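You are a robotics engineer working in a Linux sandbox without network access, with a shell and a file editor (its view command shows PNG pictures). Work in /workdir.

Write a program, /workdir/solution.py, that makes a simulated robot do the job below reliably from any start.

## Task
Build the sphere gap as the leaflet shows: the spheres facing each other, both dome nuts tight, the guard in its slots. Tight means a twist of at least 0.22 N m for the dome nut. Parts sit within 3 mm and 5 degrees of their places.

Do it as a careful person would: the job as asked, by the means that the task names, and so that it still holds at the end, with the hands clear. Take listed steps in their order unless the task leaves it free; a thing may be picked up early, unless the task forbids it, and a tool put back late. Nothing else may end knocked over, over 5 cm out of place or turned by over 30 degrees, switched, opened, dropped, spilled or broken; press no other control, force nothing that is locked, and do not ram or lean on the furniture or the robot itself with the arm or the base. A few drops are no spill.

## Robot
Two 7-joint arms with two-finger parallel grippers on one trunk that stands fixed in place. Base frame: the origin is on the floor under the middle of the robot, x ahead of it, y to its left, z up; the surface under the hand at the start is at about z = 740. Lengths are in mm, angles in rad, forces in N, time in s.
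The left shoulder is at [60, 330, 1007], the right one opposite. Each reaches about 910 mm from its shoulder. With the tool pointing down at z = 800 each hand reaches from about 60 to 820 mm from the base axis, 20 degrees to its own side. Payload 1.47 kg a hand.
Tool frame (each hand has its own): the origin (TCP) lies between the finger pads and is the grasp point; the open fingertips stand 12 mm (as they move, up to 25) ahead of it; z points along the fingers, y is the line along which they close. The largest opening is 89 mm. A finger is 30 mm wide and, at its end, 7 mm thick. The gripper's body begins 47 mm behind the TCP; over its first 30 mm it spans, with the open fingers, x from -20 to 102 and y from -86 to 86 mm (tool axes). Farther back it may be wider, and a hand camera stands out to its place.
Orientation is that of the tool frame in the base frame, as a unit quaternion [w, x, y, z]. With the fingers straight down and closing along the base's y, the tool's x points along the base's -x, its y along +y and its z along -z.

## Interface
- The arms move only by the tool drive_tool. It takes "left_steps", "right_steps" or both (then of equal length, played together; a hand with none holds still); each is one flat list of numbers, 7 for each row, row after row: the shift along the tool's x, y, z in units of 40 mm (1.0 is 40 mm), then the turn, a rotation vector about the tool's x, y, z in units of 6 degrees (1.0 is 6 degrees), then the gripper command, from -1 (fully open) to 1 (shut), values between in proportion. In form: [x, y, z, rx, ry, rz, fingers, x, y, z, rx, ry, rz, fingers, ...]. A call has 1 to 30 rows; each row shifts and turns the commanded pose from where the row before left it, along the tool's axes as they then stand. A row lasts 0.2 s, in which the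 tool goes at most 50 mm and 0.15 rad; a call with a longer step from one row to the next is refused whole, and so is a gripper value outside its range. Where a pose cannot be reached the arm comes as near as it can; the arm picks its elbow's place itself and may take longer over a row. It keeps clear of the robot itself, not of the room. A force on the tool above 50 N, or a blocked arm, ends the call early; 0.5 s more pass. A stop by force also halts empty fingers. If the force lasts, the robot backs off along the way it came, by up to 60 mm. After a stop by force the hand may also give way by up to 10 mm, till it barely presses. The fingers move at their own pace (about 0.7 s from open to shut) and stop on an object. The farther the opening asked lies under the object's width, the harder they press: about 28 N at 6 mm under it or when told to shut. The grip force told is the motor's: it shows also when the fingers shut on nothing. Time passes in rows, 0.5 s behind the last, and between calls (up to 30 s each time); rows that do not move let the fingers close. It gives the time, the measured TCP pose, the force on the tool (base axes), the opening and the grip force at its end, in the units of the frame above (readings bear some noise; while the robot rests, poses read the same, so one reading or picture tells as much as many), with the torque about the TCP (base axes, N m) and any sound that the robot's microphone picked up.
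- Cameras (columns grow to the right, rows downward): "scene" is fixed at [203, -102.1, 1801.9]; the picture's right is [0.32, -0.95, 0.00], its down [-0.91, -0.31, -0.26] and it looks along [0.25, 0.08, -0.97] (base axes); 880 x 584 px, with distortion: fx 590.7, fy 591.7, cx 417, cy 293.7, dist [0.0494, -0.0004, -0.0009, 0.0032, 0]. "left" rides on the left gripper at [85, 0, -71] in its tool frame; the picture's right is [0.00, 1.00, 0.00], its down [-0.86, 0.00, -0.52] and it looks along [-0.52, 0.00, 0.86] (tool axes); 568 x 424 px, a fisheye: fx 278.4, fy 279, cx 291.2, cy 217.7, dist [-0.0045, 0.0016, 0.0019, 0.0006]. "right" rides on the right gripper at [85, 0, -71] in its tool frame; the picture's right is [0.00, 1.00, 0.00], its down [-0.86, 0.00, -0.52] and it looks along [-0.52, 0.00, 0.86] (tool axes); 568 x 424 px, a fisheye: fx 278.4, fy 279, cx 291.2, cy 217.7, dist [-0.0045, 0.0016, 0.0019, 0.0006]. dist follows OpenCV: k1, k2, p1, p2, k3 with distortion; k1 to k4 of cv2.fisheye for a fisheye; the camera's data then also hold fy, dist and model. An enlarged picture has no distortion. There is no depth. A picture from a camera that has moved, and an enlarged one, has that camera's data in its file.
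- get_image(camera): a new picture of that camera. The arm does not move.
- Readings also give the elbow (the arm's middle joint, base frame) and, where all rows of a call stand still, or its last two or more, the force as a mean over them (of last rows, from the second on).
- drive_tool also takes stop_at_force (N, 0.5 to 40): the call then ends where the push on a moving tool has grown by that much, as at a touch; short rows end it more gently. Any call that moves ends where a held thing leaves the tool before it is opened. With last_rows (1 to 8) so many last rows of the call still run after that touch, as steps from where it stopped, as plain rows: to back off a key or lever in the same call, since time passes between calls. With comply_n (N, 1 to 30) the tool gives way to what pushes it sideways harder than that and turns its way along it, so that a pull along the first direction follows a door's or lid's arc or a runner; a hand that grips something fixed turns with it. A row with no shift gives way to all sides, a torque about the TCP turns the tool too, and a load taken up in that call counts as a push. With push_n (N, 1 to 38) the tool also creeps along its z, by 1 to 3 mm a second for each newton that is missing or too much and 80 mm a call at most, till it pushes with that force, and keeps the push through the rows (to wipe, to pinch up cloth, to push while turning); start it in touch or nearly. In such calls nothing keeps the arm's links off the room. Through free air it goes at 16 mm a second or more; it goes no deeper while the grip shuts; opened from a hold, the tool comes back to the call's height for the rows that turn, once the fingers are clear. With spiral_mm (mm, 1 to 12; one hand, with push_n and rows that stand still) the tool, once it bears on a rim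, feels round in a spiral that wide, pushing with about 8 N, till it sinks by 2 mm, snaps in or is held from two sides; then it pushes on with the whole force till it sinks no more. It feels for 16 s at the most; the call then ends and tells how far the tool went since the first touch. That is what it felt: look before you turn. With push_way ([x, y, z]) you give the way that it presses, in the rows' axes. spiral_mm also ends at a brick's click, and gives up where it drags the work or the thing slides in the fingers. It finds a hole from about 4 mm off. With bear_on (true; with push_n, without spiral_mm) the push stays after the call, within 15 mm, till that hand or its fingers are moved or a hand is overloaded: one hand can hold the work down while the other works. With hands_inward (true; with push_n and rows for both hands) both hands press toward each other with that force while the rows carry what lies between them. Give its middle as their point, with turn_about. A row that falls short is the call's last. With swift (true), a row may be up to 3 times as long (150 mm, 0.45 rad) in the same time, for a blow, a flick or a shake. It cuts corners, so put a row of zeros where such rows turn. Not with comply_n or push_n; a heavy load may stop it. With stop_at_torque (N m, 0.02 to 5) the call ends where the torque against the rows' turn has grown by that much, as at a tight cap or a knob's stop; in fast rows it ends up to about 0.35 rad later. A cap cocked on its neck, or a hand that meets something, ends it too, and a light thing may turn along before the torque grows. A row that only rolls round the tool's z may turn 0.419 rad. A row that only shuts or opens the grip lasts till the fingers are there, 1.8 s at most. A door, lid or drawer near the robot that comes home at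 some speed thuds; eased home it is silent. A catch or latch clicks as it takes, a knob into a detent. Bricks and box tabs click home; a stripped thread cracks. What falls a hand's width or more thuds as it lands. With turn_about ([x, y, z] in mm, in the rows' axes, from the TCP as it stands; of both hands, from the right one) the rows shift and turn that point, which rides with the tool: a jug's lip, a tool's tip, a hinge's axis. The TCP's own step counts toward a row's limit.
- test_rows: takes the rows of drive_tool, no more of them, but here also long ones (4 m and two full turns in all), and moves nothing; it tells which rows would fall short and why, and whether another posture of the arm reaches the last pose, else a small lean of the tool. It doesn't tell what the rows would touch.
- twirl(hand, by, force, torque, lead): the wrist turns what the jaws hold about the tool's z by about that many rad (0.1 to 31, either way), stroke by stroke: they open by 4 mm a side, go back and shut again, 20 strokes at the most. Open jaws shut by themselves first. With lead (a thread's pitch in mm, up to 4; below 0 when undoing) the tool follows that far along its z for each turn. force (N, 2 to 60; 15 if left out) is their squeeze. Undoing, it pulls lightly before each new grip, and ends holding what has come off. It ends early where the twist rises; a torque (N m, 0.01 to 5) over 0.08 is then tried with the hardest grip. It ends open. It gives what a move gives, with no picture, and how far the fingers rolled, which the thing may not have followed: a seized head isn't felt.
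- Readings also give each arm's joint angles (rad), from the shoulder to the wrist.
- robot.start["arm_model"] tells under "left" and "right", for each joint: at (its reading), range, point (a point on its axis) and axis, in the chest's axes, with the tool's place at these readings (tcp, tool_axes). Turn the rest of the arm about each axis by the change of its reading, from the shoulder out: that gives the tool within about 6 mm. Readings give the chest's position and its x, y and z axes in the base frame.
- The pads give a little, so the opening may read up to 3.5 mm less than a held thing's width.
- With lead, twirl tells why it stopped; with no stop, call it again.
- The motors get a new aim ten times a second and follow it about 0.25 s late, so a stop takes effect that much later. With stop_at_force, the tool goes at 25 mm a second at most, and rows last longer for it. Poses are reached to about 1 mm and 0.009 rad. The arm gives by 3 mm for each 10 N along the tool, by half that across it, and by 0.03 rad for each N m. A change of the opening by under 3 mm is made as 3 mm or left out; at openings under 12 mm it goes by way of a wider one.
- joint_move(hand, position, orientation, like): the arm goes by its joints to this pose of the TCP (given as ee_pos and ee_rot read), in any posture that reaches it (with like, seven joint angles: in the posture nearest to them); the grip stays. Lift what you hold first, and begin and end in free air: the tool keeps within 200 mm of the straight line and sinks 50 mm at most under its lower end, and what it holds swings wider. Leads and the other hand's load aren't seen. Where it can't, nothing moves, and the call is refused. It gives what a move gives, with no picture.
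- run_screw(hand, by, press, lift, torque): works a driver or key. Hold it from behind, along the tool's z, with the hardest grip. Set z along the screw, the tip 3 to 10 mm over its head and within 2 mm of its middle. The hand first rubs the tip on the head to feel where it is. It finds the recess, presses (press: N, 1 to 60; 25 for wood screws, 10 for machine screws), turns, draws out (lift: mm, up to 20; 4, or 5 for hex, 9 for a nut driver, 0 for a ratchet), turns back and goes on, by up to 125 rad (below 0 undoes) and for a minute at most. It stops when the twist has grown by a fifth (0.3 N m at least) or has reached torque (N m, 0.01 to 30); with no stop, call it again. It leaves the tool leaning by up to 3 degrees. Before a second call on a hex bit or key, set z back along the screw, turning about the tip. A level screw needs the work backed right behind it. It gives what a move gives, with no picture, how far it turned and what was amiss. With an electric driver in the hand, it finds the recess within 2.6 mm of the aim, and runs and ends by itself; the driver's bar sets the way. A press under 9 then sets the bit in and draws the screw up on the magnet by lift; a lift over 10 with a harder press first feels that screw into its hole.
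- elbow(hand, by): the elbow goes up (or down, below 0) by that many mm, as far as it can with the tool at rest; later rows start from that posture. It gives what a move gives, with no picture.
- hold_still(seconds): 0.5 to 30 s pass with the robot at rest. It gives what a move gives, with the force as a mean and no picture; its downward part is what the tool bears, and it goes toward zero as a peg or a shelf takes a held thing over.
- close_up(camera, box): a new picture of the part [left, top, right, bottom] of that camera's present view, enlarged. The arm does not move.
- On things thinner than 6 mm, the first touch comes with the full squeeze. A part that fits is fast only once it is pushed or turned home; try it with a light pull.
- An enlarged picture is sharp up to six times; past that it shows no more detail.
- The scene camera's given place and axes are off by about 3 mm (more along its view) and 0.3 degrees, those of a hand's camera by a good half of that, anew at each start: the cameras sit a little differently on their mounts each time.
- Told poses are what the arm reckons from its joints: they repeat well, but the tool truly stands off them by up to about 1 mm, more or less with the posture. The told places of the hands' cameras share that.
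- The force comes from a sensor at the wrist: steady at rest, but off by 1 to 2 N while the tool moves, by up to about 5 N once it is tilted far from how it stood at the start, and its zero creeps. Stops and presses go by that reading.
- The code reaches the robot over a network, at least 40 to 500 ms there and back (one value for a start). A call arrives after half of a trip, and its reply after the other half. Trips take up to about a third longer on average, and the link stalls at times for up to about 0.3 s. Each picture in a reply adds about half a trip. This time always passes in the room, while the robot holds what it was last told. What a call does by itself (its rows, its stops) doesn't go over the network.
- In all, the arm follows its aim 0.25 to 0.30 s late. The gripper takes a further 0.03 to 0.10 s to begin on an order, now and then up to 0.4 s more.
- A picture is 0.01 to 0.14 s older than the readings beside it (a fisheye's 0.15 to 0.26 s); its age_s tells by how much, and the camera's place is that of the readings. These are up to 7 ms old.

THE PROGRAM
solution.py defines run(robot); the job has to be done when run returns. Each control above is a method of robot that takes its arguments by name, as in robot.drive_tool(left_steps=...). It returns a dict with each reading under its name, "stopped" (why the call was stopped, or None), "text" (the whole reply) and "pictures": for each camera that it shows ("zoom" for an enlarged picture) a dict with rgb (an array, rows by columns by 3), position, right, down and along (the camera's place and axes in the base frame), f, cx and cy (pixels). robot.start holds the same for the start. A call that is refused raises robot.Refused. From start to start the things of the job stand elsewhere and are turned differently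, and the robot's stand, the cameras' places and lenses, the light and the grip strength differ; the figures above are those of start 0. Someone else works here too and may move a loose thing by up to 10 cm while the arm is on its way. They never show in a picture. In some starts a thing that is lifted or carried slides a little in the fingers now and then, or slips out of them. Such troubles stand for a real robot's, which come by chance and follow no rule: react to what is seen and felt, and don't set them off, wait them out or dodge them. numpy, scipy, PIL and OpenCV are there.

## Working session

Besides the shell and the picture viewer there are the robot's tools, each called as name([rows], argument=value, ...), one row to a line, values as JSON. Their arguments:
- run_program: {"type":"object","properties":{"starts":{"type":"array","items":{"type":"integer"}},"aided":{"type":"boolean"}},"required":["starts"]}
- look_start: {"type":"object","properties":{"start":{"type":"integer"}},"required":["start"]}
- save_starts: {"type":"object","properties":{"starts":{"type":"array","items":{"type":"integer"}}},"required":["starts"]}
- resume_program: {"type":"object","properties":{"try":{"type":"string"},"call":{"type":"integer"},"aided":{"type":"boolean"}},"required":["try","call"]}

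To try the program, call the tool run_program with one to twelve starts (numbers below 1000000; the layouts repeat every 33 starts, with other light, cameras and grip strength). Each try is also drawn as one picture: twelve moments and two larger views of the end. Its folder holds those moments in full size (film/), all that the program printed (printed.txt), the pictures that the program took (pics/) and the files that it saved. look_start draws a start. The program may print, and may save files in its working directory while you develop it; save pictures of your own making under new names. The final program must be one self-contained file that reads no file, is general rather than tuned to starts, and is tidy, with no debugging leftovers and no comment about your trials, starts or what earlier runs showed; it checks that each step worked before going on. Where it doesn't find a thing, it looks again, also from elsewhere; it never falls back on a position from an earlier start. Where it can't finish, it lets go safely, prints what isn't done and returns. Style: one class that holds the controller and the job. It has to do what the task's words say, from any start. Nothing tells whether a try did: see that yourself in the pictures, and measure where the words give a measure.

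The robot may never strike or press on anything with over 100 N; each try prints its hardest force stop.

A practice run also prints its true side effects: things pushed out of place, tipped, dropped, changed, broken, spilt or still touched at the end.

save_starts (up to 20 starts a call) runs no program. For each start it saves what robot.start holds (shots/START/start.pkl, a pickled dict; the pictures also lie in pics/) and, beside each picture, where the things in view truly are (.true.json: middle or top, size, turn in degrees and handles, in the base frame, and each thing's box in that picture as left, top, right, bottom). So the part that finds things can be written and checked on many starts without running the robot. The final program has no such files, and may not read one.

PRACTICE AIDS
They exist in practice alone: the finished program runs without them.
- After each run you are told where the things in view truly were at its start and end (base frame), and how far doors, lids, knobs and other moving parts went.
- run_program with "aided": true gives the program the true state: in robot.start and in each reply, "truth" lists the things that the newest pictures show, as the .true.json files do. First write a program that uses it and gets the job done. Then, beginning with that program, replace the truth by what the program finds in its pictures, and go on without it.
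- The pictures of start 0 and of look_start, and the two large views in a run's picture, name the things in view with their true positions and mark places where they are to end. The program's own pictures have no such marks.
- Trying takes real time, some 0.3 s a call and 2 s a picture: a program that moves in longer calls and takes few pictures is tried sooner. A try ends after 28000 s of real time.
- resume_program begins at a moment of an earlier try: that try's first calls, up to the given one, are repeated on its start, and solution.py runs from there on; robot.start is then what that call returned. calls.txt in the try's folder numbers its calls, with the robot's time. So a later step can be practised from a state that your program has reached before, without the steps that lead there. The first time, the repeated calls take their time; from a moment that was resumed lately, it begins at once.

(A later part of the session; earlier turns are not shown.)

```bash
cd /workdir && ls && ls dev && wc -l dev/*.py
```

```text
dev
lst.py
pics
runs
shots
solution.py
start0
a_geom.py
b_model.py
c_see.py
col.npy
col.py
d_find.py
dims.py
dimstate.pkl
e1.py
e2.py
e3.py
init.pkl
lib.py
meas.py
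mont.py
ref.pkl
t1.py
t2.py
t3.py
t4.py
t5.py
t6.py
vs.py
x1.py
x2.py
x3.py
x4.py
x5.py
x6.py
x7.py
xarm.py
xb.sh
xc.py
xlib.py
  114 dev/a_geom.py
  193 dev/b_model.py
  192 dev/c_see.py
   37 dev/col.py
  132 dev/d_find.py
   58 dev/dims.py
   16 dev/e1.py
   31 dev/e2.py
   65 dev/e3.py
   46 dev/lib.py
   50 dev/meas.py
   17 dev/mont.py
   13 dev/t1.py
   34 dev/t2.py
    8 dev/t3.py
   10 dev/t4.py
   34 dev/t5.py
   14 dev/t6.py
   11 dev/vs.py
   33 dev/x1.py
    8 dev/x2.py
   29 dev/x3.py
   19 dev/x4.py
    6 dev/x5.py
   13 dev/x6.py
   17 dev/x7.py
    1 dev/xarm.py
   75 dev/xc.py
   54 dev/xlib.py
 1330 total
```

```bash
cd /workdir && cat dev/a_geom.py dev/b_model.py
```

```text
"""Builds the sphere gap: two posts, two electrodes, two dome nuts and the guard."""
from types import SimpleNamespace as Record

import cv2
import numpy as np
from scipy import ndimage
from scipy.spatial.transform import Rotation

TABLE = 740.0
HANDS = {"left": 1, "right": -1}
FULL_OPENING = 89.0
UP = np.array([0.0, 0.0, 1.0])
DOWNWARD = np.diag([-1.0, 1.0, -1.0, 1.0])
CAMERA_PLACE = np.array([85.0, 0.0, -71.0])


# ---------------------------------------------------------------- poses

def pose(place=(0, 0, 0), turn=(0, 0, 0)):
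    """A 4 x 4 pose from a place and a rotation vector."""
    result = np.eye(4)
    result[:3, :3] = cv2.Rodrigues(np.array(turn, float))[0]
    result[:3, 3] = place
    return result


def poses(places, turns):
    """Many poses at once."""
    places, turns = np.broadcast_arrays(np.array(places, float), np.array(turns, float))
    result = np.tile(np.eye(4), (len(places), 1, 1))
    result[:, :3, :3] = Rotation.from_rotvec(turns.copy()).as_matrix()
    result[:, :3, 3] = places
    return result


def spin(axis, degrees):
    return pose(turn=np.eye(3)["xyz".index(axis)] * np.radians(degrees))


def raised(frame, height):
    return pose(UP * height) @ frame


def inverse(frame):
    return np.linalg.inv(frame)


def carry(frame, points):
    """Points of a frame (or of many frames) in its parent's axes."""
    return points @ np.swapaxes(frame[..., :3, :3], -1, -2) + frame[..., None, :3, 3]


def length(vectors):
    return np.linalg.norm(vectors, axis=-1)


def unit(vectors):
    return vectors / np.maximum(length(vectors), 1e-9)[..., None]


def turn_of(frame):
    return Rotation.from_matrix(frame[:3, :3]).as_rotvec()


def wrapped(angle):
    return (angle + np.pi) % (2 * np.pi) - np.pi


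def lean_and_yaw(tool):
    """Splits a tool's orientation into a turn about the vertical and a lean after it."""
    axis = np.cross(-UP, tool[:3, 2])
    lean = unit(axis) * np.arctan2(length(axis), -tool[2, 2])
    level = pose(turn=-lean) @ tool @ DOWNWARD
    return lean, np.arctan2(level[1, 0], level[0, 0])


def between(start, end, shares, laps=0):
    """Tool poses on the straight way from start to end, with whole extra laps of yaw."""
    (lean0, yaw0), (lean1, yaw1) = lean_and_yaw(start), lean_and_yaw(end)
    shares = np.asarray(shares, float)[:, None]
    yaws = yaw0 + shares * (wrapped(yaw1 - yaw0) + 2 * np.pi * laps)
    places = start[:3, 3] + shares * (end[:3, 3] - start[:3, 3])
    return poses(places, lean0 + shares * (lean1 - lean0)) @ poses((0, 0, 0), yaws * UP) @ DOWNWARD


# ---------------------------------------------------------------- the arm

def arm_state(arm, joints):
    """The tool's pose in the chest's axes and each joint's point and axis."""
    frame, points, axes = np.eye(4), [], []
    for point, axis, angle in zip(arm.points, arm.axes, joints - arm.zero):
        points.append(frame[:3, :3] @ point + frame[:3, 3])
        axes.append(frame[:3, :3] @ axis)
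        step = pose(turn=axis * angle)
        step[:3, 3] = point - step[:3, :3] @ point
        frame = frame @ step
    return frame @ arm.tool, np.array(points), np.array(axes)


def follow(arm, joints, path):
    """The joint angles along a path of tool poses, and the least room left to a joint's end."""
    room = np.inf
    for target in inverse(arm.chest) @ path:
        for _ in range(8):
            tool, points, axes = arm_state(arm, joints)
            miss = np.r_[(target[:3, 3] - tool[:3, 3]) / 300, turn_of(target @ inverse(tool))]
            if length(miss) < 0.01:
                break
            gain = np.c_[np.cross(axes, tool[:3, 3] - points) / 300, axes].T
            joints = joints + gain.T @ np.linalg.solve(gain @ gain.T + 0.003 * np.eye(6), miss)
        else:
            return joints, -np.inf
        room = min(room, (joints - arm.range[:, 0]).min(), (arm.range[:, 1] - joints).min())
    return joints, room


# ---------------------------------------------------------------- shapes

SIDES = unit(np.array([side for side in np.mgrid[-2:3, -2:3, -2:3].reshape(3, -1).T
                       if np.abs(side).max() == 2], np.float32))


def block(paint, x, y, z, role="solid"):
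    """A box between the given limits. Roles: solid, clear (see-through), mark (only its rim
    shows) and bulk (takes room, shows no edge)."""
    limits = np.array([(-side, side) if np.isscalar(side) else side for side in (x, y, z)], float)
    return Record(paint=paint, role=role, middle=limits.mean(1), half=np.ptp(limits, axis=1) / 2,
                  round=np.zeros(3, bool))


def drum(paint, radius, z, x=0.0, y=0.0, role="solid"):
    piece = block(paint, (x - radius, x + radius), (y - radius, y + radius), z, role)
    piece.round[:2] = True
    return piece


def ball(paint, radius, z):
    piece = drum(paint, radius, z)
    piece.round[:] = True
    return piece


def packed(pieces):
    return Record(**{key: np.array([getattr(piece, key) for piece in pieces]).reshape(-1, 3)
                     for key in ("middle", "half", "round")})


def distance(solids, points):
    """How far points lie outside a set of solids."""
    offsets = np.abs(points[..., None, :] - solids.middle)
    beyond = np.where(solids.round, -1e3, offsets - solids.half)
    radial = (length(offsets / solids.half * solids.round) - 1) * solids.half[:, 0]
    beyond[..., 0] = np.where(solids.round[:, 0], radial, beyond[..., 0])
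    return (length(np.maximum(beyond, 0)) + np.minimum(beyond.max(-1), 0)).min(-1)


def hidden(solids, points, eye, grow=-0.4):
    """Which points the solids hide from the eye."""
    half = np.maximum(solids.half + grow, 0.05)
    start = (points[:, None] - solids.middle) / half
    way = (eye - points)[:, None] / half + 1e-9
    ends = np.stack([(-1 - start) / way, (1 - start) / way])
    near, far = ends.min(0).max(-1), ends.max(0).min(-1)
    a = (way * way * solids.round).sum(-1) + 1e-12
    b = (start * way * solids.round).sum(-1) / a
    root = b * b - ((start * start * solids.round).sum(-1) - 1) / a
    span = np.sqrt(np.maximum(root, 0))
    return ((np.maximum(near, np.maximum(-b - span, 0)) < np.minimum(far, np.minimum(span - b, 1)))
            & (root > 0)).any(1)


def subdivided(line, scale, spacing):
    steps = np.ceil(length(np.diff(line, axis=0) * scale) / spacing).astype(int)
    return np.concatenate([np.linspace(a, b, n, endpoint=False)
                           for a, b, n in zip(line, line[1:], steps)] + [line[-1:]])


def facets(piece, spacing):
    """A piece's surface as small facets (place, normal, area) and the edges between them
    (place, direction, the normals at both sides, length)."""
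    if piece.round[0]:
        angles = np.linspace(0, 2 * np.pi, 4 * int(4 + piece.half[0] / 2) + 1)
        ring = np.c_[np.cos(angles), np.sin(angles)]
    else:
        corners = np.array([(1, 1), (-1, 1), (-1, -1), (1, -1), (1, 1)], float)
        ring = subdivided(corners, piece.half[:2], spacing)
    if piece.round[2]:
        angles = np.linspace(0.01, np.pi - 0.01, 29)
        side = np.c_[np.sin(angles), -np.cos(angles)]
    else:
        corners = np.array([(0.01, -1), (1, -1), (1, 1), (0.01, 1)])
        side = subdivided(corners, (piece.half[:2].max(), piece.half[2]), spacing)
    grid = np.dstack([side[:, None, :1] * ring, np.tile(side[:, 1:], len(ring))])
    grid = grid * piece.half + piece.middle
    normals = np.cross(grid[:-1, 1:] - grid[1:, :-1], grid[1:, 1:] - grid[:-1, :-1])
    middles = (grid[:-1, :-1] + grid[1:, 1:] + grid[:-1, 1:] + grid[1:, :-1]) / 4
    faces = np.dstack([middles, unit(normals), length(normals) / 2]).reshape(-1, 7)
    normals = unit(normals)
    edges = np.concatenate([
        np.dstack([(a + b) / 2, unit(b - a), one, other, length(b - a)]).reshape(-1, 13)
        for a, b, one, other in (
            (grid[1:-1, :-1], grid[1:-1, 1:], normals[:-1], normals[1:]),
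            (grid[:-1, :-1], grid[1:, :-1], np.roll(normals, 1, axis=1), normals))])
    return faces, edges[(edges[:, 6:9] * edges[:, 9:12]).sum(1) < 0.9999]


def probes(solids, opaque, faces, edges, spacing):
    """Places where each paint should show and, just outside the outline, where it should not,
    with the weight that each has from each side."""
    chance, paints = np.random.default_rng(0), np.unique(faces[:, 7])
    inner, outer = (np.concatenate([
        chance.choice(rows[rows[:, column] == paint], count // len(paints))
        for paint in paints]) for rows, column, count in ((faces, 7, 300), (edges, 13, 180)))
    halo = outer[:, :3] + 2 * spacing * unit(outer[:, 6:9] + outer[:, 9:12])
    weights = []
    for side in SIDES:
        seen = ~hidden(opaque, inner[:, :3] + 0.5 * inner[:, 3:6], 1e4 * side)
        clear = ~hidden(solids, halo - 1e3 * side, 1e4 * side, spacing / 2)
        weights.append(np.r_[seen * np.maximum(inner[:, 3:6] @ side, 0), -0.4 * clear])
    return Record(places=np.r_[inner[:, :3], halo].astype(np.float32), weights=np.float32(weights),
                  paints=np.r_[inner[:, 7], outer[:, 13]].astype(int))


def shape(pieces, spacing=2.5):
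    """A rigid thing: its solids, samples of its surface, its edges and probes of its paints."""
    solids = packed([piece for piece in pieces if piece.role != "mark"])
    opaque = packed([piece for piece in pieces if piece.role in ("solid", "bulk")])
    faces, edges = [], []
    for number, piece in enumerate(pieces):
        skin, rims = facets(piece, spacing)
        paint = list(PAINTS).index(piece.paint)
        if piece.role == "mark":
            rims = rims[rims[:, 2] > piece.middle[2] + piece.half[2] - 1e-6]
            rims[:, 6:12] = np.r_[UP, UP]
        else:
            skin = skin[distance(solids, skin[:, :3] + 0.3 * skin[:, 3:6]) > 0]
            faces.append(np.c_[skin, np.full((len(skin), 2), (paint, number))])
            rims = rims[distance(solids, rims[:, :3] + 0.2 * (rims[:, 6:9] + rims[:, 9:12])) > 0.05]
        if piece.role != "bulk":
            edges.append(np.c_[rims, np.full((len(rims), 3), (paint, piece.role == "mark", number))])
    faces, edges = np.concatenate(faces), np.concatenate(edges)
    cells = np.round(np.c_[faces[:, :3] / (1.4 * spacing), 0.6 * faces[:, 3:6]])
    faces = faces[np.unique(cells, axis=0, return_index=True)[1]]
    sharp = ((edges[:, 6:9] * edges[:, 9:12]).sum(1) < 0.5) | (edges[:, 14] > 0)
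    low, high = faces[:, :3].min(0), faces[:, :3].max(0)
    return Record(solids=solids, opaque=opaque, middle=(low + high) / 2, half=(high - low) / 2,
                  skin=faces[:, :3], paints=faces[:, 7].astype(int), parts=faces[:, 8].astype(int),
                  edges=edges[:, :3], along=edges[:, 3:6], sides=edges[:, 6:12].reshape(-1, 2, 3),
                  weights=edges[:, 12], sharp=sharp, through=edges[:, 14] > 0,
                  piece=edges[:, 15].astype(int), pieces=pieces, normals=faces[:, 3:6],  # DEV
                  probes=probes(solids, opaque, faces, edges, spacing))


# ---------------------------------------------------------------- the kit, in mm

# Beside the table's grey: lightness and its spread, the two tints, their spread along and across.
PAINTS = {
    "table": (0.0, 0.25, 0.0, 0.0, 0.025, 0.025),
    "brass": (0.0, 0.5, 0.33, 0.8, 0.3, 0.06),
    "yellow": (0.4, 0.25, 0.19, 0.33, 0.2, 0.04),
    "copper": (0.1, 0.45, 0.56, 0.41, 0.17, 0.04),
    "wood": (0.1, 0.3, 0.41, 0.47, 0.09, 0.025),
    "plate": (-0.35, 0.25, 0.45, 0.18, 0.13, 0.025),
    "glaze": (-0.2, 0.4, 0.3, 0.08, 0.16, 0.03),
    "steel": (0.35, 0.45, 0.06, 0.04, 0.05, 0.025),
    "black": (-0.55, 0.3, 0.06, 0.03, 0.04, 0.025),
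    "paper": (0.35, 0.35, 0.1, 0.11, 0.03, 0.02),
    "glass": (0.45, 0.22, -0.04, 0.015, 0.05, 0.03),
}
SOCKET_X, SOCKET_TOP, SLOT_Y, SLOT_TOP = 75.0, 33.2, 32.0, 23.0

SHAPES = {
    "base": shape(
        [block("plate", 120, 54, (0, 14))]
        + [piece for side in (1, -1) for piece in (
            drum("steel", 20, (14, SOCKET_TOP), side * SOCKET_X),
            block("black", side * SOCKET_X + np.array([-8.25, 8.25]), 8.25, (20, SOCKET_TOP), "mark"),
            block("steel", 45, side * SLOT_Y + np.array([-6.8, 6.8]), (14, SLOT_TOP)),
            drum("steel", 5.5, (14, 15.3), side * 109.5, 44),
            drum("steel", 5.5, (14, 15.3), side * 109.5, -44))]),
    "post": shape(
        [block("steel", 8, 8, (0, 18)), drum("steel", 18, (18, 27)),
         drum("glaze", 13, (27, 92.6), role="bulk"), block("brass", 26, 12, (92.6, 104.3)),
         drum("brass", 10, (104.3, 124), role="bulk")]
        + [drum("glaze", 18.8, (29.2 + 13 * shed, 30.4 + 13 * shed)) for shed in range(5)], 2),
    "electrode": shape(
        [drum("black", 11.8, (-60.8, -29)), drum("steel", 4.8, (-29, 27)),
         drum("steel", 7, (27, 32)), ball("copper", 19.85, (30.1, 69.8))], 2),
    "nut": shape([drum("brass", 16.7, (0.4, 13)), ball("brass", 16, (3.6, 23.8))], 2),
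    "guard": shape(
        [block("glass", 40, 34, (144.5, 148), "clear"), drum("black", 11, (148, 167.7))]
        + [piece for side in (1, -1) for piece in (
            block("glass", 40, side * SLOT_Y + np.array([-2, 2]), (0, 144.5), "clear"),
            block("yellow", 40.2, side * SLOT_Y + np.array([-2.2, 2.2]), (20.4, 28)))], 3),
    "holder": shape(
        [block("wood", 55, 105, (0, 10)), drum("wood", 21, (10, 32), 32, 74),
         drum("wood", 21, (10, 32), -32, 74)]
        + [piece for y in (-70, 0) for piece in (
            block("wood", 26, (y - 12.5, y + 12.5), (10, 32)),
            block("wood", 12.5, (y - 12.5, y - 6.5), (32, 40)),
            block("wood", 12.5, (y + 6.5, y + 12.5), (32, 40)))], 3),
    "leaflet": shape([block("paper", 210, (0, 3), (0, 304))], 6),
    "open fingers": shape(
        [piece for side in (1, -1) for piece in (
            block("black", 14.6, side * 48.5 + np.array([-4.0, 4.0]), (-25, 11.1)),
            block("black", 15, side * 48.5 + np.array([-4.5, 4.5]), (-26, -16), "bulk"))], 1.5),
}
```

```bash
cd /workdir && cat dev/c_see.py dev/d_find.py
```

```text
# ---------------------------------------------------------------- pictures

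def pixels(view, points):
    """Where points of the base frame show in a view."""
    camera = view.camera.astype(points.dtype)
    x, y, z = np.moveaxis((points - camera[:3, 3]) @ camera[:3, :3], -1, 0)
    if view.lens is None:
        scale = 1 / np.maximum(z, 1.0)
    else:
        radius = np.sqrt(x * x + y * y + 1e-6)
        angle, bend = np.arctan2(radius, z), 0.0
        for term in view.lens[::-1]:
            bend = (bend + term) * angle * angle
        scale = angle * (1 + bend) / radius
    return np.stack([x * scale * view.focus[0] + view.centre[0], y * scale * view.focus[1] + view.centre[1]], -1)


def sampled(image, places):
    """The image's values at pixel places; zero outside it."""
    flat = places.reshape(-1, 2).astype(np.float32)
    rows = np.pad(flat, ((0, 512 - len(flat) % 512), (0, 0))).reshape(-1, 512, 2)
    values = cv2.remap(image, rows, None, cv2.INTER_LINEAR)
    return values.reshape(-1, *image.shape[2:])[:len(flat)].reshape(places.shape[:-1] + image.shape[2:])


def in_sight(view, points, others=()):
    """Which points lie in the picture, hidden neither by the hand nor by other things."""
    eye = view.camera[:3, 3]
    free = sampled(view.valid, pixels(view, points)) > 0.99
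    for solids, frame, grow in [(view.hand, view.tool, 1.5)] + [
            (thing.shape.opaque, thing.frame, 0.0) for thing in others]:
        back = inverse(frame)
        free[free] = ~hidden(solids, carry(back, points[free]), carry(back, eye[None]), grow)
    return free


def outline(model, frame, view, others=()):
    """The edges of a thing that a view shows: indices, places and directions across them."""
    eye = carry(inverse(frame), view.camera[None, :3, 3])
    rays = unit(eye - model.edges)
    facing = np.einsum("nsk,nk->ns", model.sides, rays) > 0
    rim = facing[:, 0] != facing[:, 1]
    index = np.flatnonzero(rim | (model.sharp & facing[:, 0]))
    outward = model.sides[index].sum(1)
    lifted = model.edges[index] + UP * 2.5 * model.through[index, None]
    keep = ~hidden(model.opaque, lifted, eye)
    if others is None:
        keep &= rim[index]
    else:
        keep[keep] = in_sight(view, carry(frame, model.edges[index[keep]]), others)
    index, outward = index[keep], outward[keep]
    rays = rays[index]
    along = np.where(model.sharp[index, None], model.along[index], np.cross(outward, rays))
    across = np.cross(along, rays)
    weights = model.weights[index] * np.where(model.sharp[index], length(across), 0.8)
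    across = unit(across) * np.where((across * outward).sum(1) < 0, -1, 1)[:, None]
    return Record(index=index, places=carry(frame, model.edges[index]), rim=rim[index],
                  across=across @ frame[:3, :3].T, weights=weights)


def edge_marks(model, frame, view, others, reach):
    """Looks across each edge of a thing for the steps in the picture, up to reach mm away."""
    line = outline(model, frame, view, others)
    middle = pixels(view, line.places)
    step = pixels(view, line.places + line.across) - middle
    line.grain = 1 / np.maximum(length(step), 1e-3)
    if not len(middle):
        return None
    count = int(np.clip(reach / np.median(line.grain), 3, 45)) + 2
    offsets = np.arange(-count, count + 1.0)
    step = unit(step)
    places = middle[:, None] + offsets[:, None] * step[:, None]
    beside = step[:, None, ::-1] * (-1.5, 1.5)
    tones = sum(sampled(view.tones, places + k * beside) for k in (-1, 0, 1)) / 3
    slope = length(tones[:, 2:] - tones[:, :-2])
    slope *= sampled(view.valid, places[:, 1:-1]) > 0.99
    low, peak, high = slope[:, :-2], slope[:, 1:-1], slope[:, 2:]
    crest = (peak > low) & (peak >= high)
    shift = np.clip((high - low) / (2 * (2 * peak - low - high) + 1e-9), -0.5, 0.5)
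    line.offsets = (offsets[2:-2] + shift) * line.grain[:, None]
    line.strength = crest * peak ** 2 / (peak ** 2 + view.faint ** 2)
    return line


def pulled(line, moved, width):
    """Where the nearby steps draw each edge, and how firmly."""
    gaps = line.offsets - moved[:, None]
    width = np.hypot(width, 0.7 * line.grain)[:, None]
    pull = line.strength ** 2 * np.exp(-0.5 * (gaps / width) ** 2)
    total = pull.sum(1)
    return (pull * gaps).sum(1) / (total + 1e-9), total / (total + 0.25)


def levers(line, frame):
    """How far each edge moves across itself for a small shift and turn of a frame."""
    arms = (line.places - frame[:3, 3]) @ frame[:3, :3]
    across = line.across @ frame[:3, :3]
    return np.c_[across, np.cross(arms, across)]


def fitted(model, frame, views, others=(), reach=6.0, slack=(10, 10, 10, 0.2, 0.2, 0.2), pivot=None):
    """Moves a thing till its edges lie on the pictures' steps. The slack says how far it may
    shift and turn along the axes of the pivot. Gives the pose and the share of edges met."""
    pivot = frame if pivot is None else pivot
    held, stiff = inverse(pivot) @ frame, np.diag(1 / np.array(slack, float) ** 2)
    total, met = np.zeros(6), 0.0
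    for span in (reach, reach / 2, min(reach / 3, 2.0)):
        now = pivot @ pose(total[:3], total[3:])
        lines = [line for line in (edge_marks(model, now @ held, view, others, span)
                                   for view in views) if line]
        if not lines:
            return frame, 0.0
        gains, change = [levers(line, now) for line in lines], np.zeros(6)
        for width in np.geomspace(span / 2, span / 6, 6):
            matrix, drive = stiff.copy(), -stiff @ (total + change)
            for line, gain in zip(lines, gains):
                gaps, line.firm = pulled(line, gain @ change, width)
                weights = line.firm * line.weights / (4 * (0.25 + line.grain ** 2))
                matrix += gain.T @ (gain * weights[:, None])
                drive += gain.T @ (weights * gaps)
            change += np.linalg.solve(matrix, drive)
        total += change
        met = sum(line.firm @ line.weights for line in lines) / sum(line.weights.sum() for line in lines)
    return pivot @ pose(total[:3], total[3:]) @ held, met


def camera_mount(base, wide_views, base_views):
    """How a hand's camera sits off its told place, from its own fingers nearby and the base afar."""
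    stiff = np.diag(1 / np.array([1.5, 1.5, 2, 0.002, 0.002, 0.002, 5, 5, 0.3, 5e-4, 5e-4, 0.03]) ** 2)
    total = np.zeros(12)
    for width in np.geomspace(2.5, 0.5, 8):
        mount, frame = pose(total[:3], total[3:6]), base @ pose(total[6:9], total[9:])
        matrix, drive = stiff.copy(), -stiff @ total
        for views, kind, trust in ((wide_views, "open fingers", 0.3), (base_views, "base", 0.05)):
            for view in views:
                view.camera, fixed = view.told @ mount, kind == "base"
                line = edge_marks(SHAPES[kind], frame if fixed else view.tool, view,
                                  () if fixed else None, 3.5 * width)
                if line:
                    gaps, firm = pulled(line, np.zeros(len(line.index)), width)
                    weights = trust * firm * line.weights / (4 * (0.25 + line.grain ** 2))
                    gain = np.c_[-levers(line, view.camera), fixed * levers(line, frame)]
                    matrix += gain.T @ (gain * weights[:, None])
                    drive += gain.T @ (weights * gaps)
        total += np.linalg.solve(matrix, drive)
    return pose(total[:3], total[3:6]), base @ pose(total[6:9], total[9:])


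# ---------------------------------------------------------------- the hand

def tip_lead(opening):
    """How far the fingertips stand ahead of the TCP."""
    return float(np.interp(opening, (0, 22, 34, 50, 70, 89), (25.1, 25.4, 24.8, 23, 19, 12.3)))


def hand_pieces(opening):
    """The gripper in its tool frame: the two pads first, the camera and its stalk last."""
    inner, tip = opening / 2, tip_lead(opening)
    knee_y = np.interp(opening, (0, 34, 89), (53, 69, 87))
    knee_z = np.interp(opening, (0, 34, 89), (-33, -42, -60))
    fingers = [block("black", x, sorted(side * np.array(y)), z) for x, y, z in (
        (16, (inner, inner + 7), (tip - 40, tip)),
        (8, (inner + 5, inner + 14.5), (tip - 45, tip - 8.5)),
        (14, (inner + 1, inner + 20), (-50, tip - 40)),
        (10, (inner + 15, inner + 36), (-70, tip - 50)),
        (8, (45, knee_y), (-90, knee_z))) for side in (1, -1)]
    return fingers + [
        block("paper", (-19, 31), 53, (-85, -47)), block("paper", (-30, 37), 53, (-150, -85)),
        block("black", (-57, -30), 18, (-122, -81)), drum("paper", 40, (-300, -150)),
        block("black", (35, 80), 6, (-128, -88)), block("black", (74, 112), 15, (-101, -65))]


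def make_view(picture, tool, opening):
    camera = pose(picture["position"])
    axes = np.array([picture[key] for key in ("right", "down", "along")], float).T
    camera[:3, :3] = Rotation.from_matrix(axes).as_matrix()
    rgb = np.asarray(picture["rgb"], np.float32)
    wide = picture.get("model") == "fisheye"
    logs = np.log(cv2.GaussianBlur(rgb, (0, 0), 0.7) + 12)
    tones = np.dstack([logs.mean(2), 1.5 * (logs[..., 0] - logs[..., 1]), 1.2 * (logs[..., 1] - logs[..., 2])])
    valid = np.zeros(rgb.shape[:2], np.float32)
    valid[2:-2, 2:-2] = 1
    centre = float(picture["cx"]), float(picture["cy"])
    if wide:
        valid *= length(np.dstack(np.mgrid[:len(valid), :valid.shape[1]][::-1]) - centre) < 280
    slopes = length(tones[2:] - tones[:-2])
    return Record(camera=camera, told=camera, tool=tool, hand=packed(hand_pieces(opening)[:-2]),
                  focus=(float(picture["f"]), float(picture.get("fy", picture["f"]))), centre=centre,
                  lens=[float(term) for term in picture["dist"]] if wide else None, tones=tones, valid=valid,
                  faint=0.04 + 2 * float(np.median(slopes)), rgb=picture["rgb"])


# ---------------------------------------------------------------- finding things by their paints

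def grid(xs, ys, z=TABLE):
    return np.stack(np.meshgrid(xs, ys, [z]), -1).reshape(-1, 3).astype(float)


def table_tones(view):
    """The tones that a view shows where the table should be."""
    ground = grid(np.arange(330, 640, 8), np.arange(-260, 300, 8))
    return sampled(view.tones, pixels(view, ground[in_sight(view, ground)]))


def table_tint(views):
    """The commonest tint on the table: the colour cast of the camera that took the views."""
    tints = np.concatenate([table_tones(view)[:, 1:] for view in views])
    tint = np.median(tints, 0)
    for width in (0.2, 0.1, 0.05, 0.03, 0.02):
        tint = np.average(tints, 0, np.exp(-0.5 * (length(tints - tint) / width) ** 2) + 1e-12)
    return tint


def covered(view, points, pieces):
    """The pixels within the outline of each group of points."""
    mask = np.zeros(view.valid.shape, np.uint8)
    places = np.clip(pixels(view, points), -3000, 3000).astype(np.int32)
    for piece in np.unique(pieces):
        cv2.fillConvexPoly(mask, cv2.convexHull(places[pieces == piece]), 1)
    return cv2.dilate(mask, np.ones((3, 3), np.uint8)) > 0


def read_paints(view, tint):
    """Notes for each pixel of a view how likely it shows each paint."""
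    tones = table_tones(view)
    grey = tones[length(tones[:, 1:] - tint) < 0.04, 0]
    level = np.median(grey if len(grey) > 20 else view.tones[..., 0])
    light, red, yellow = np.moveaxis(view.tones - np.float32([level, *tint]), -1, 0)
    odds = []
    for mean, spread, a, b, along, across in PAINTS.values():
        cos, sin = (float(f(np.arctan2(b, a))) for f in (np.cos, np.sin))
        miss = (((light - mean) / spread) ** 2 + (((red - a) * cos + (yellow - b) * sin) / along) ** 2
                + (((yellow - b) * cos - (red - a) * sin) / across) ** 2)
        odds.append((1 + miss / 8) ** -5.5 / (spread * along * across) ** 0.7)
    odds = np.array(odds)
    view.paints = odds / (odds.sum(0) + 2)
    view.claimed = np.full(light.shape, 0.15, np.float32)
    view.open = view.valid.copy()
    rows, columns = np.mgrid[:len(light):4, :light.shape[1]:4]
    return view


def claim(thing, views):
    """Marks the pixels that a thing explains, so that they speak for no other thing."""
    model = thing.shape
    points = carry(thing.frame, model.skin)
    for view in views:
        for paint in np.unique(model.paints):
            chosen = model.paints == paint
            mask = covered(view, points[chosen], model.parts[chosen])
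            if thing.kind == "leaflet":
                view.open[mask] *= 0.2
                view.claimed[mask] = np.maximum(view.claimed[mask], 0.6 * view.paints[1:, mask].max(0))
            else:
                view.claimed[mask] = np.maximum(view.claimed[mask], view.paints[paint][mask])


def likeness(model, frames, views, stride=1):
    """How well the paints of a thing in each of many poses agree with the views, up to 1."""
    probes, frames = model.probes, frames.astype(np.float32)
    points, paints = carry(frames, probes.places[::stride]), probes.paints[::stride]
    gain, weight = 0.0, 0.015 * len(paints) * len(views)
    for view in views:
        height, width = view.open.shape
        places = pixels(view, points)
        at = (np.clip(places[..., 1] + 0.5, 0, height - 1).astype(np.int32) * width
              + np.clip(places[..., 0] + 0.5, 0, width - 1).astype(np.int32))
        rays = np.einsum("nk,nkj->nj", view.camera[:3, 3] - points.mean(1), frames[:, :3, :3])
        share = probes.weights[(rays @ SIDES.T).argmax(1), ::stride] * view.open.take(at)
        fresh = view.paints.take(paints * height * width + at) - view.claimed.take(at)
        gain += (share * np.maximum(fresh, np.where(share > 0, -0.15, 0))).sum(1)
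        weight += np.maximum(share, 0).sum(1)
    return gain / weight


def climbed(model, frame, views, spread):
    """The pose nearby with the best likeness. The spread is that of shifts and turns in base axes."""
    chance = np.random.default_rng(0)
    middle = pose(carry(frame, model.middle[None])[0])
    frames = (inverse(middle) @ frame)[None]
    for scale in (1.0, 0.8, 0.6, 0.4, 0.3, 0.2):
        steps = chance.normal(size=(96, 6)) * spread * scale
        frames = np.concatenate([frames, poses(steps[:, :3], steps[:, 3:]) @ frames[np.arange(96) % len(frames)]])
        lowest = carry(frames, model.skin[::9])[..., 2].min(1) + middle[2, 3]
        scores = likeness(model, middle @ frames, views, 2) - 0.03 * np.maximum(TABLE - 1 - lowest, 0)
        frames = frames[np.argsort(-scores)[:6]]
    return middle @ frames[0]


def candidates(kind, places, views, count):
    """The most promising poses of a kind of thing that rests at one of the places."""
    model, known = SHAPES[kind], KINDS[kind]
    rests = [spin("z", yaw) @ rest for rest, yaws in known.rests for yaw in yaws]
    rests = [pose(-carry(rest, model.middle[None])[0] * (1, 1, 0)) @ rest for rest in rests]
    shifts = poses(places, (0, 0, 0))
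    scores = np.array([likeness(model, shifts @ rest, views, 9) for rest in rests])
    found = []
    for _ in range(count):
        rest, place = np.unravel_index(scores.argmax(), scores.shape)
        found.append(climbed(model, shifts[place] @ rests[rest], views, known.spread))
        scores[max(rest - 1, 0):rest + 2, length(places - places[place]) < 2.5 * known.step] = -1
        scores[:, length(places - places[place]) < 3.5 * known.step] *= 0.8
    return found


def every(degrees, end=360):
    return range(0, end, degrees)


FLAT, FREE = np.array([1, 1, 0, 0, 0, 0]), np.array([1, 1, 1, 0, 0, 0])
KINDS = {
    "base": Record(step=16, spread=(8, 8, 0, 0, 0, 0.1), rests=[(pose(), every(12, 180))]),
    "leaflet": Record(step=24, spread=(12, 16, 0, 0, 0, 0.06), rests=[(spin("x", -30), range(-130, -49, 8))]),
    "holder": Record(step=24, spread=(12, 12, 0, 0, 0, 0.12), rests=[(pose(), every(15))]),
    "guard": Record(step=14, spread=(7, 7, 2, 0, 0, 0.15), rests=[
        (pose(), every(15, 180)), (raised(spin("x", 90), 34), every(20)), (raised(spin("y", 90), 40), every(20))]),
    "post": Record(step=16, spread=(7, 7, 7, 0.15, 0.15, 0.3), rests=[
        (pose(UP * 4), every(45, 180)), (raised(spin("x", 90), 22), every(24))]),
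    "electrode": Record(step=16, spread=(7, 7, 7, 0.12, 0.12, 0.15), rests=[
        (raised(spin("y", 86), 18), every(20)), (raised(spin("y", 90), 34), every(20))]),
    "nut": Record(step=10, spread=(5, 5, 4, 0, 0, 0), rests=[(pose(UP * 3), [0])]),
}
```

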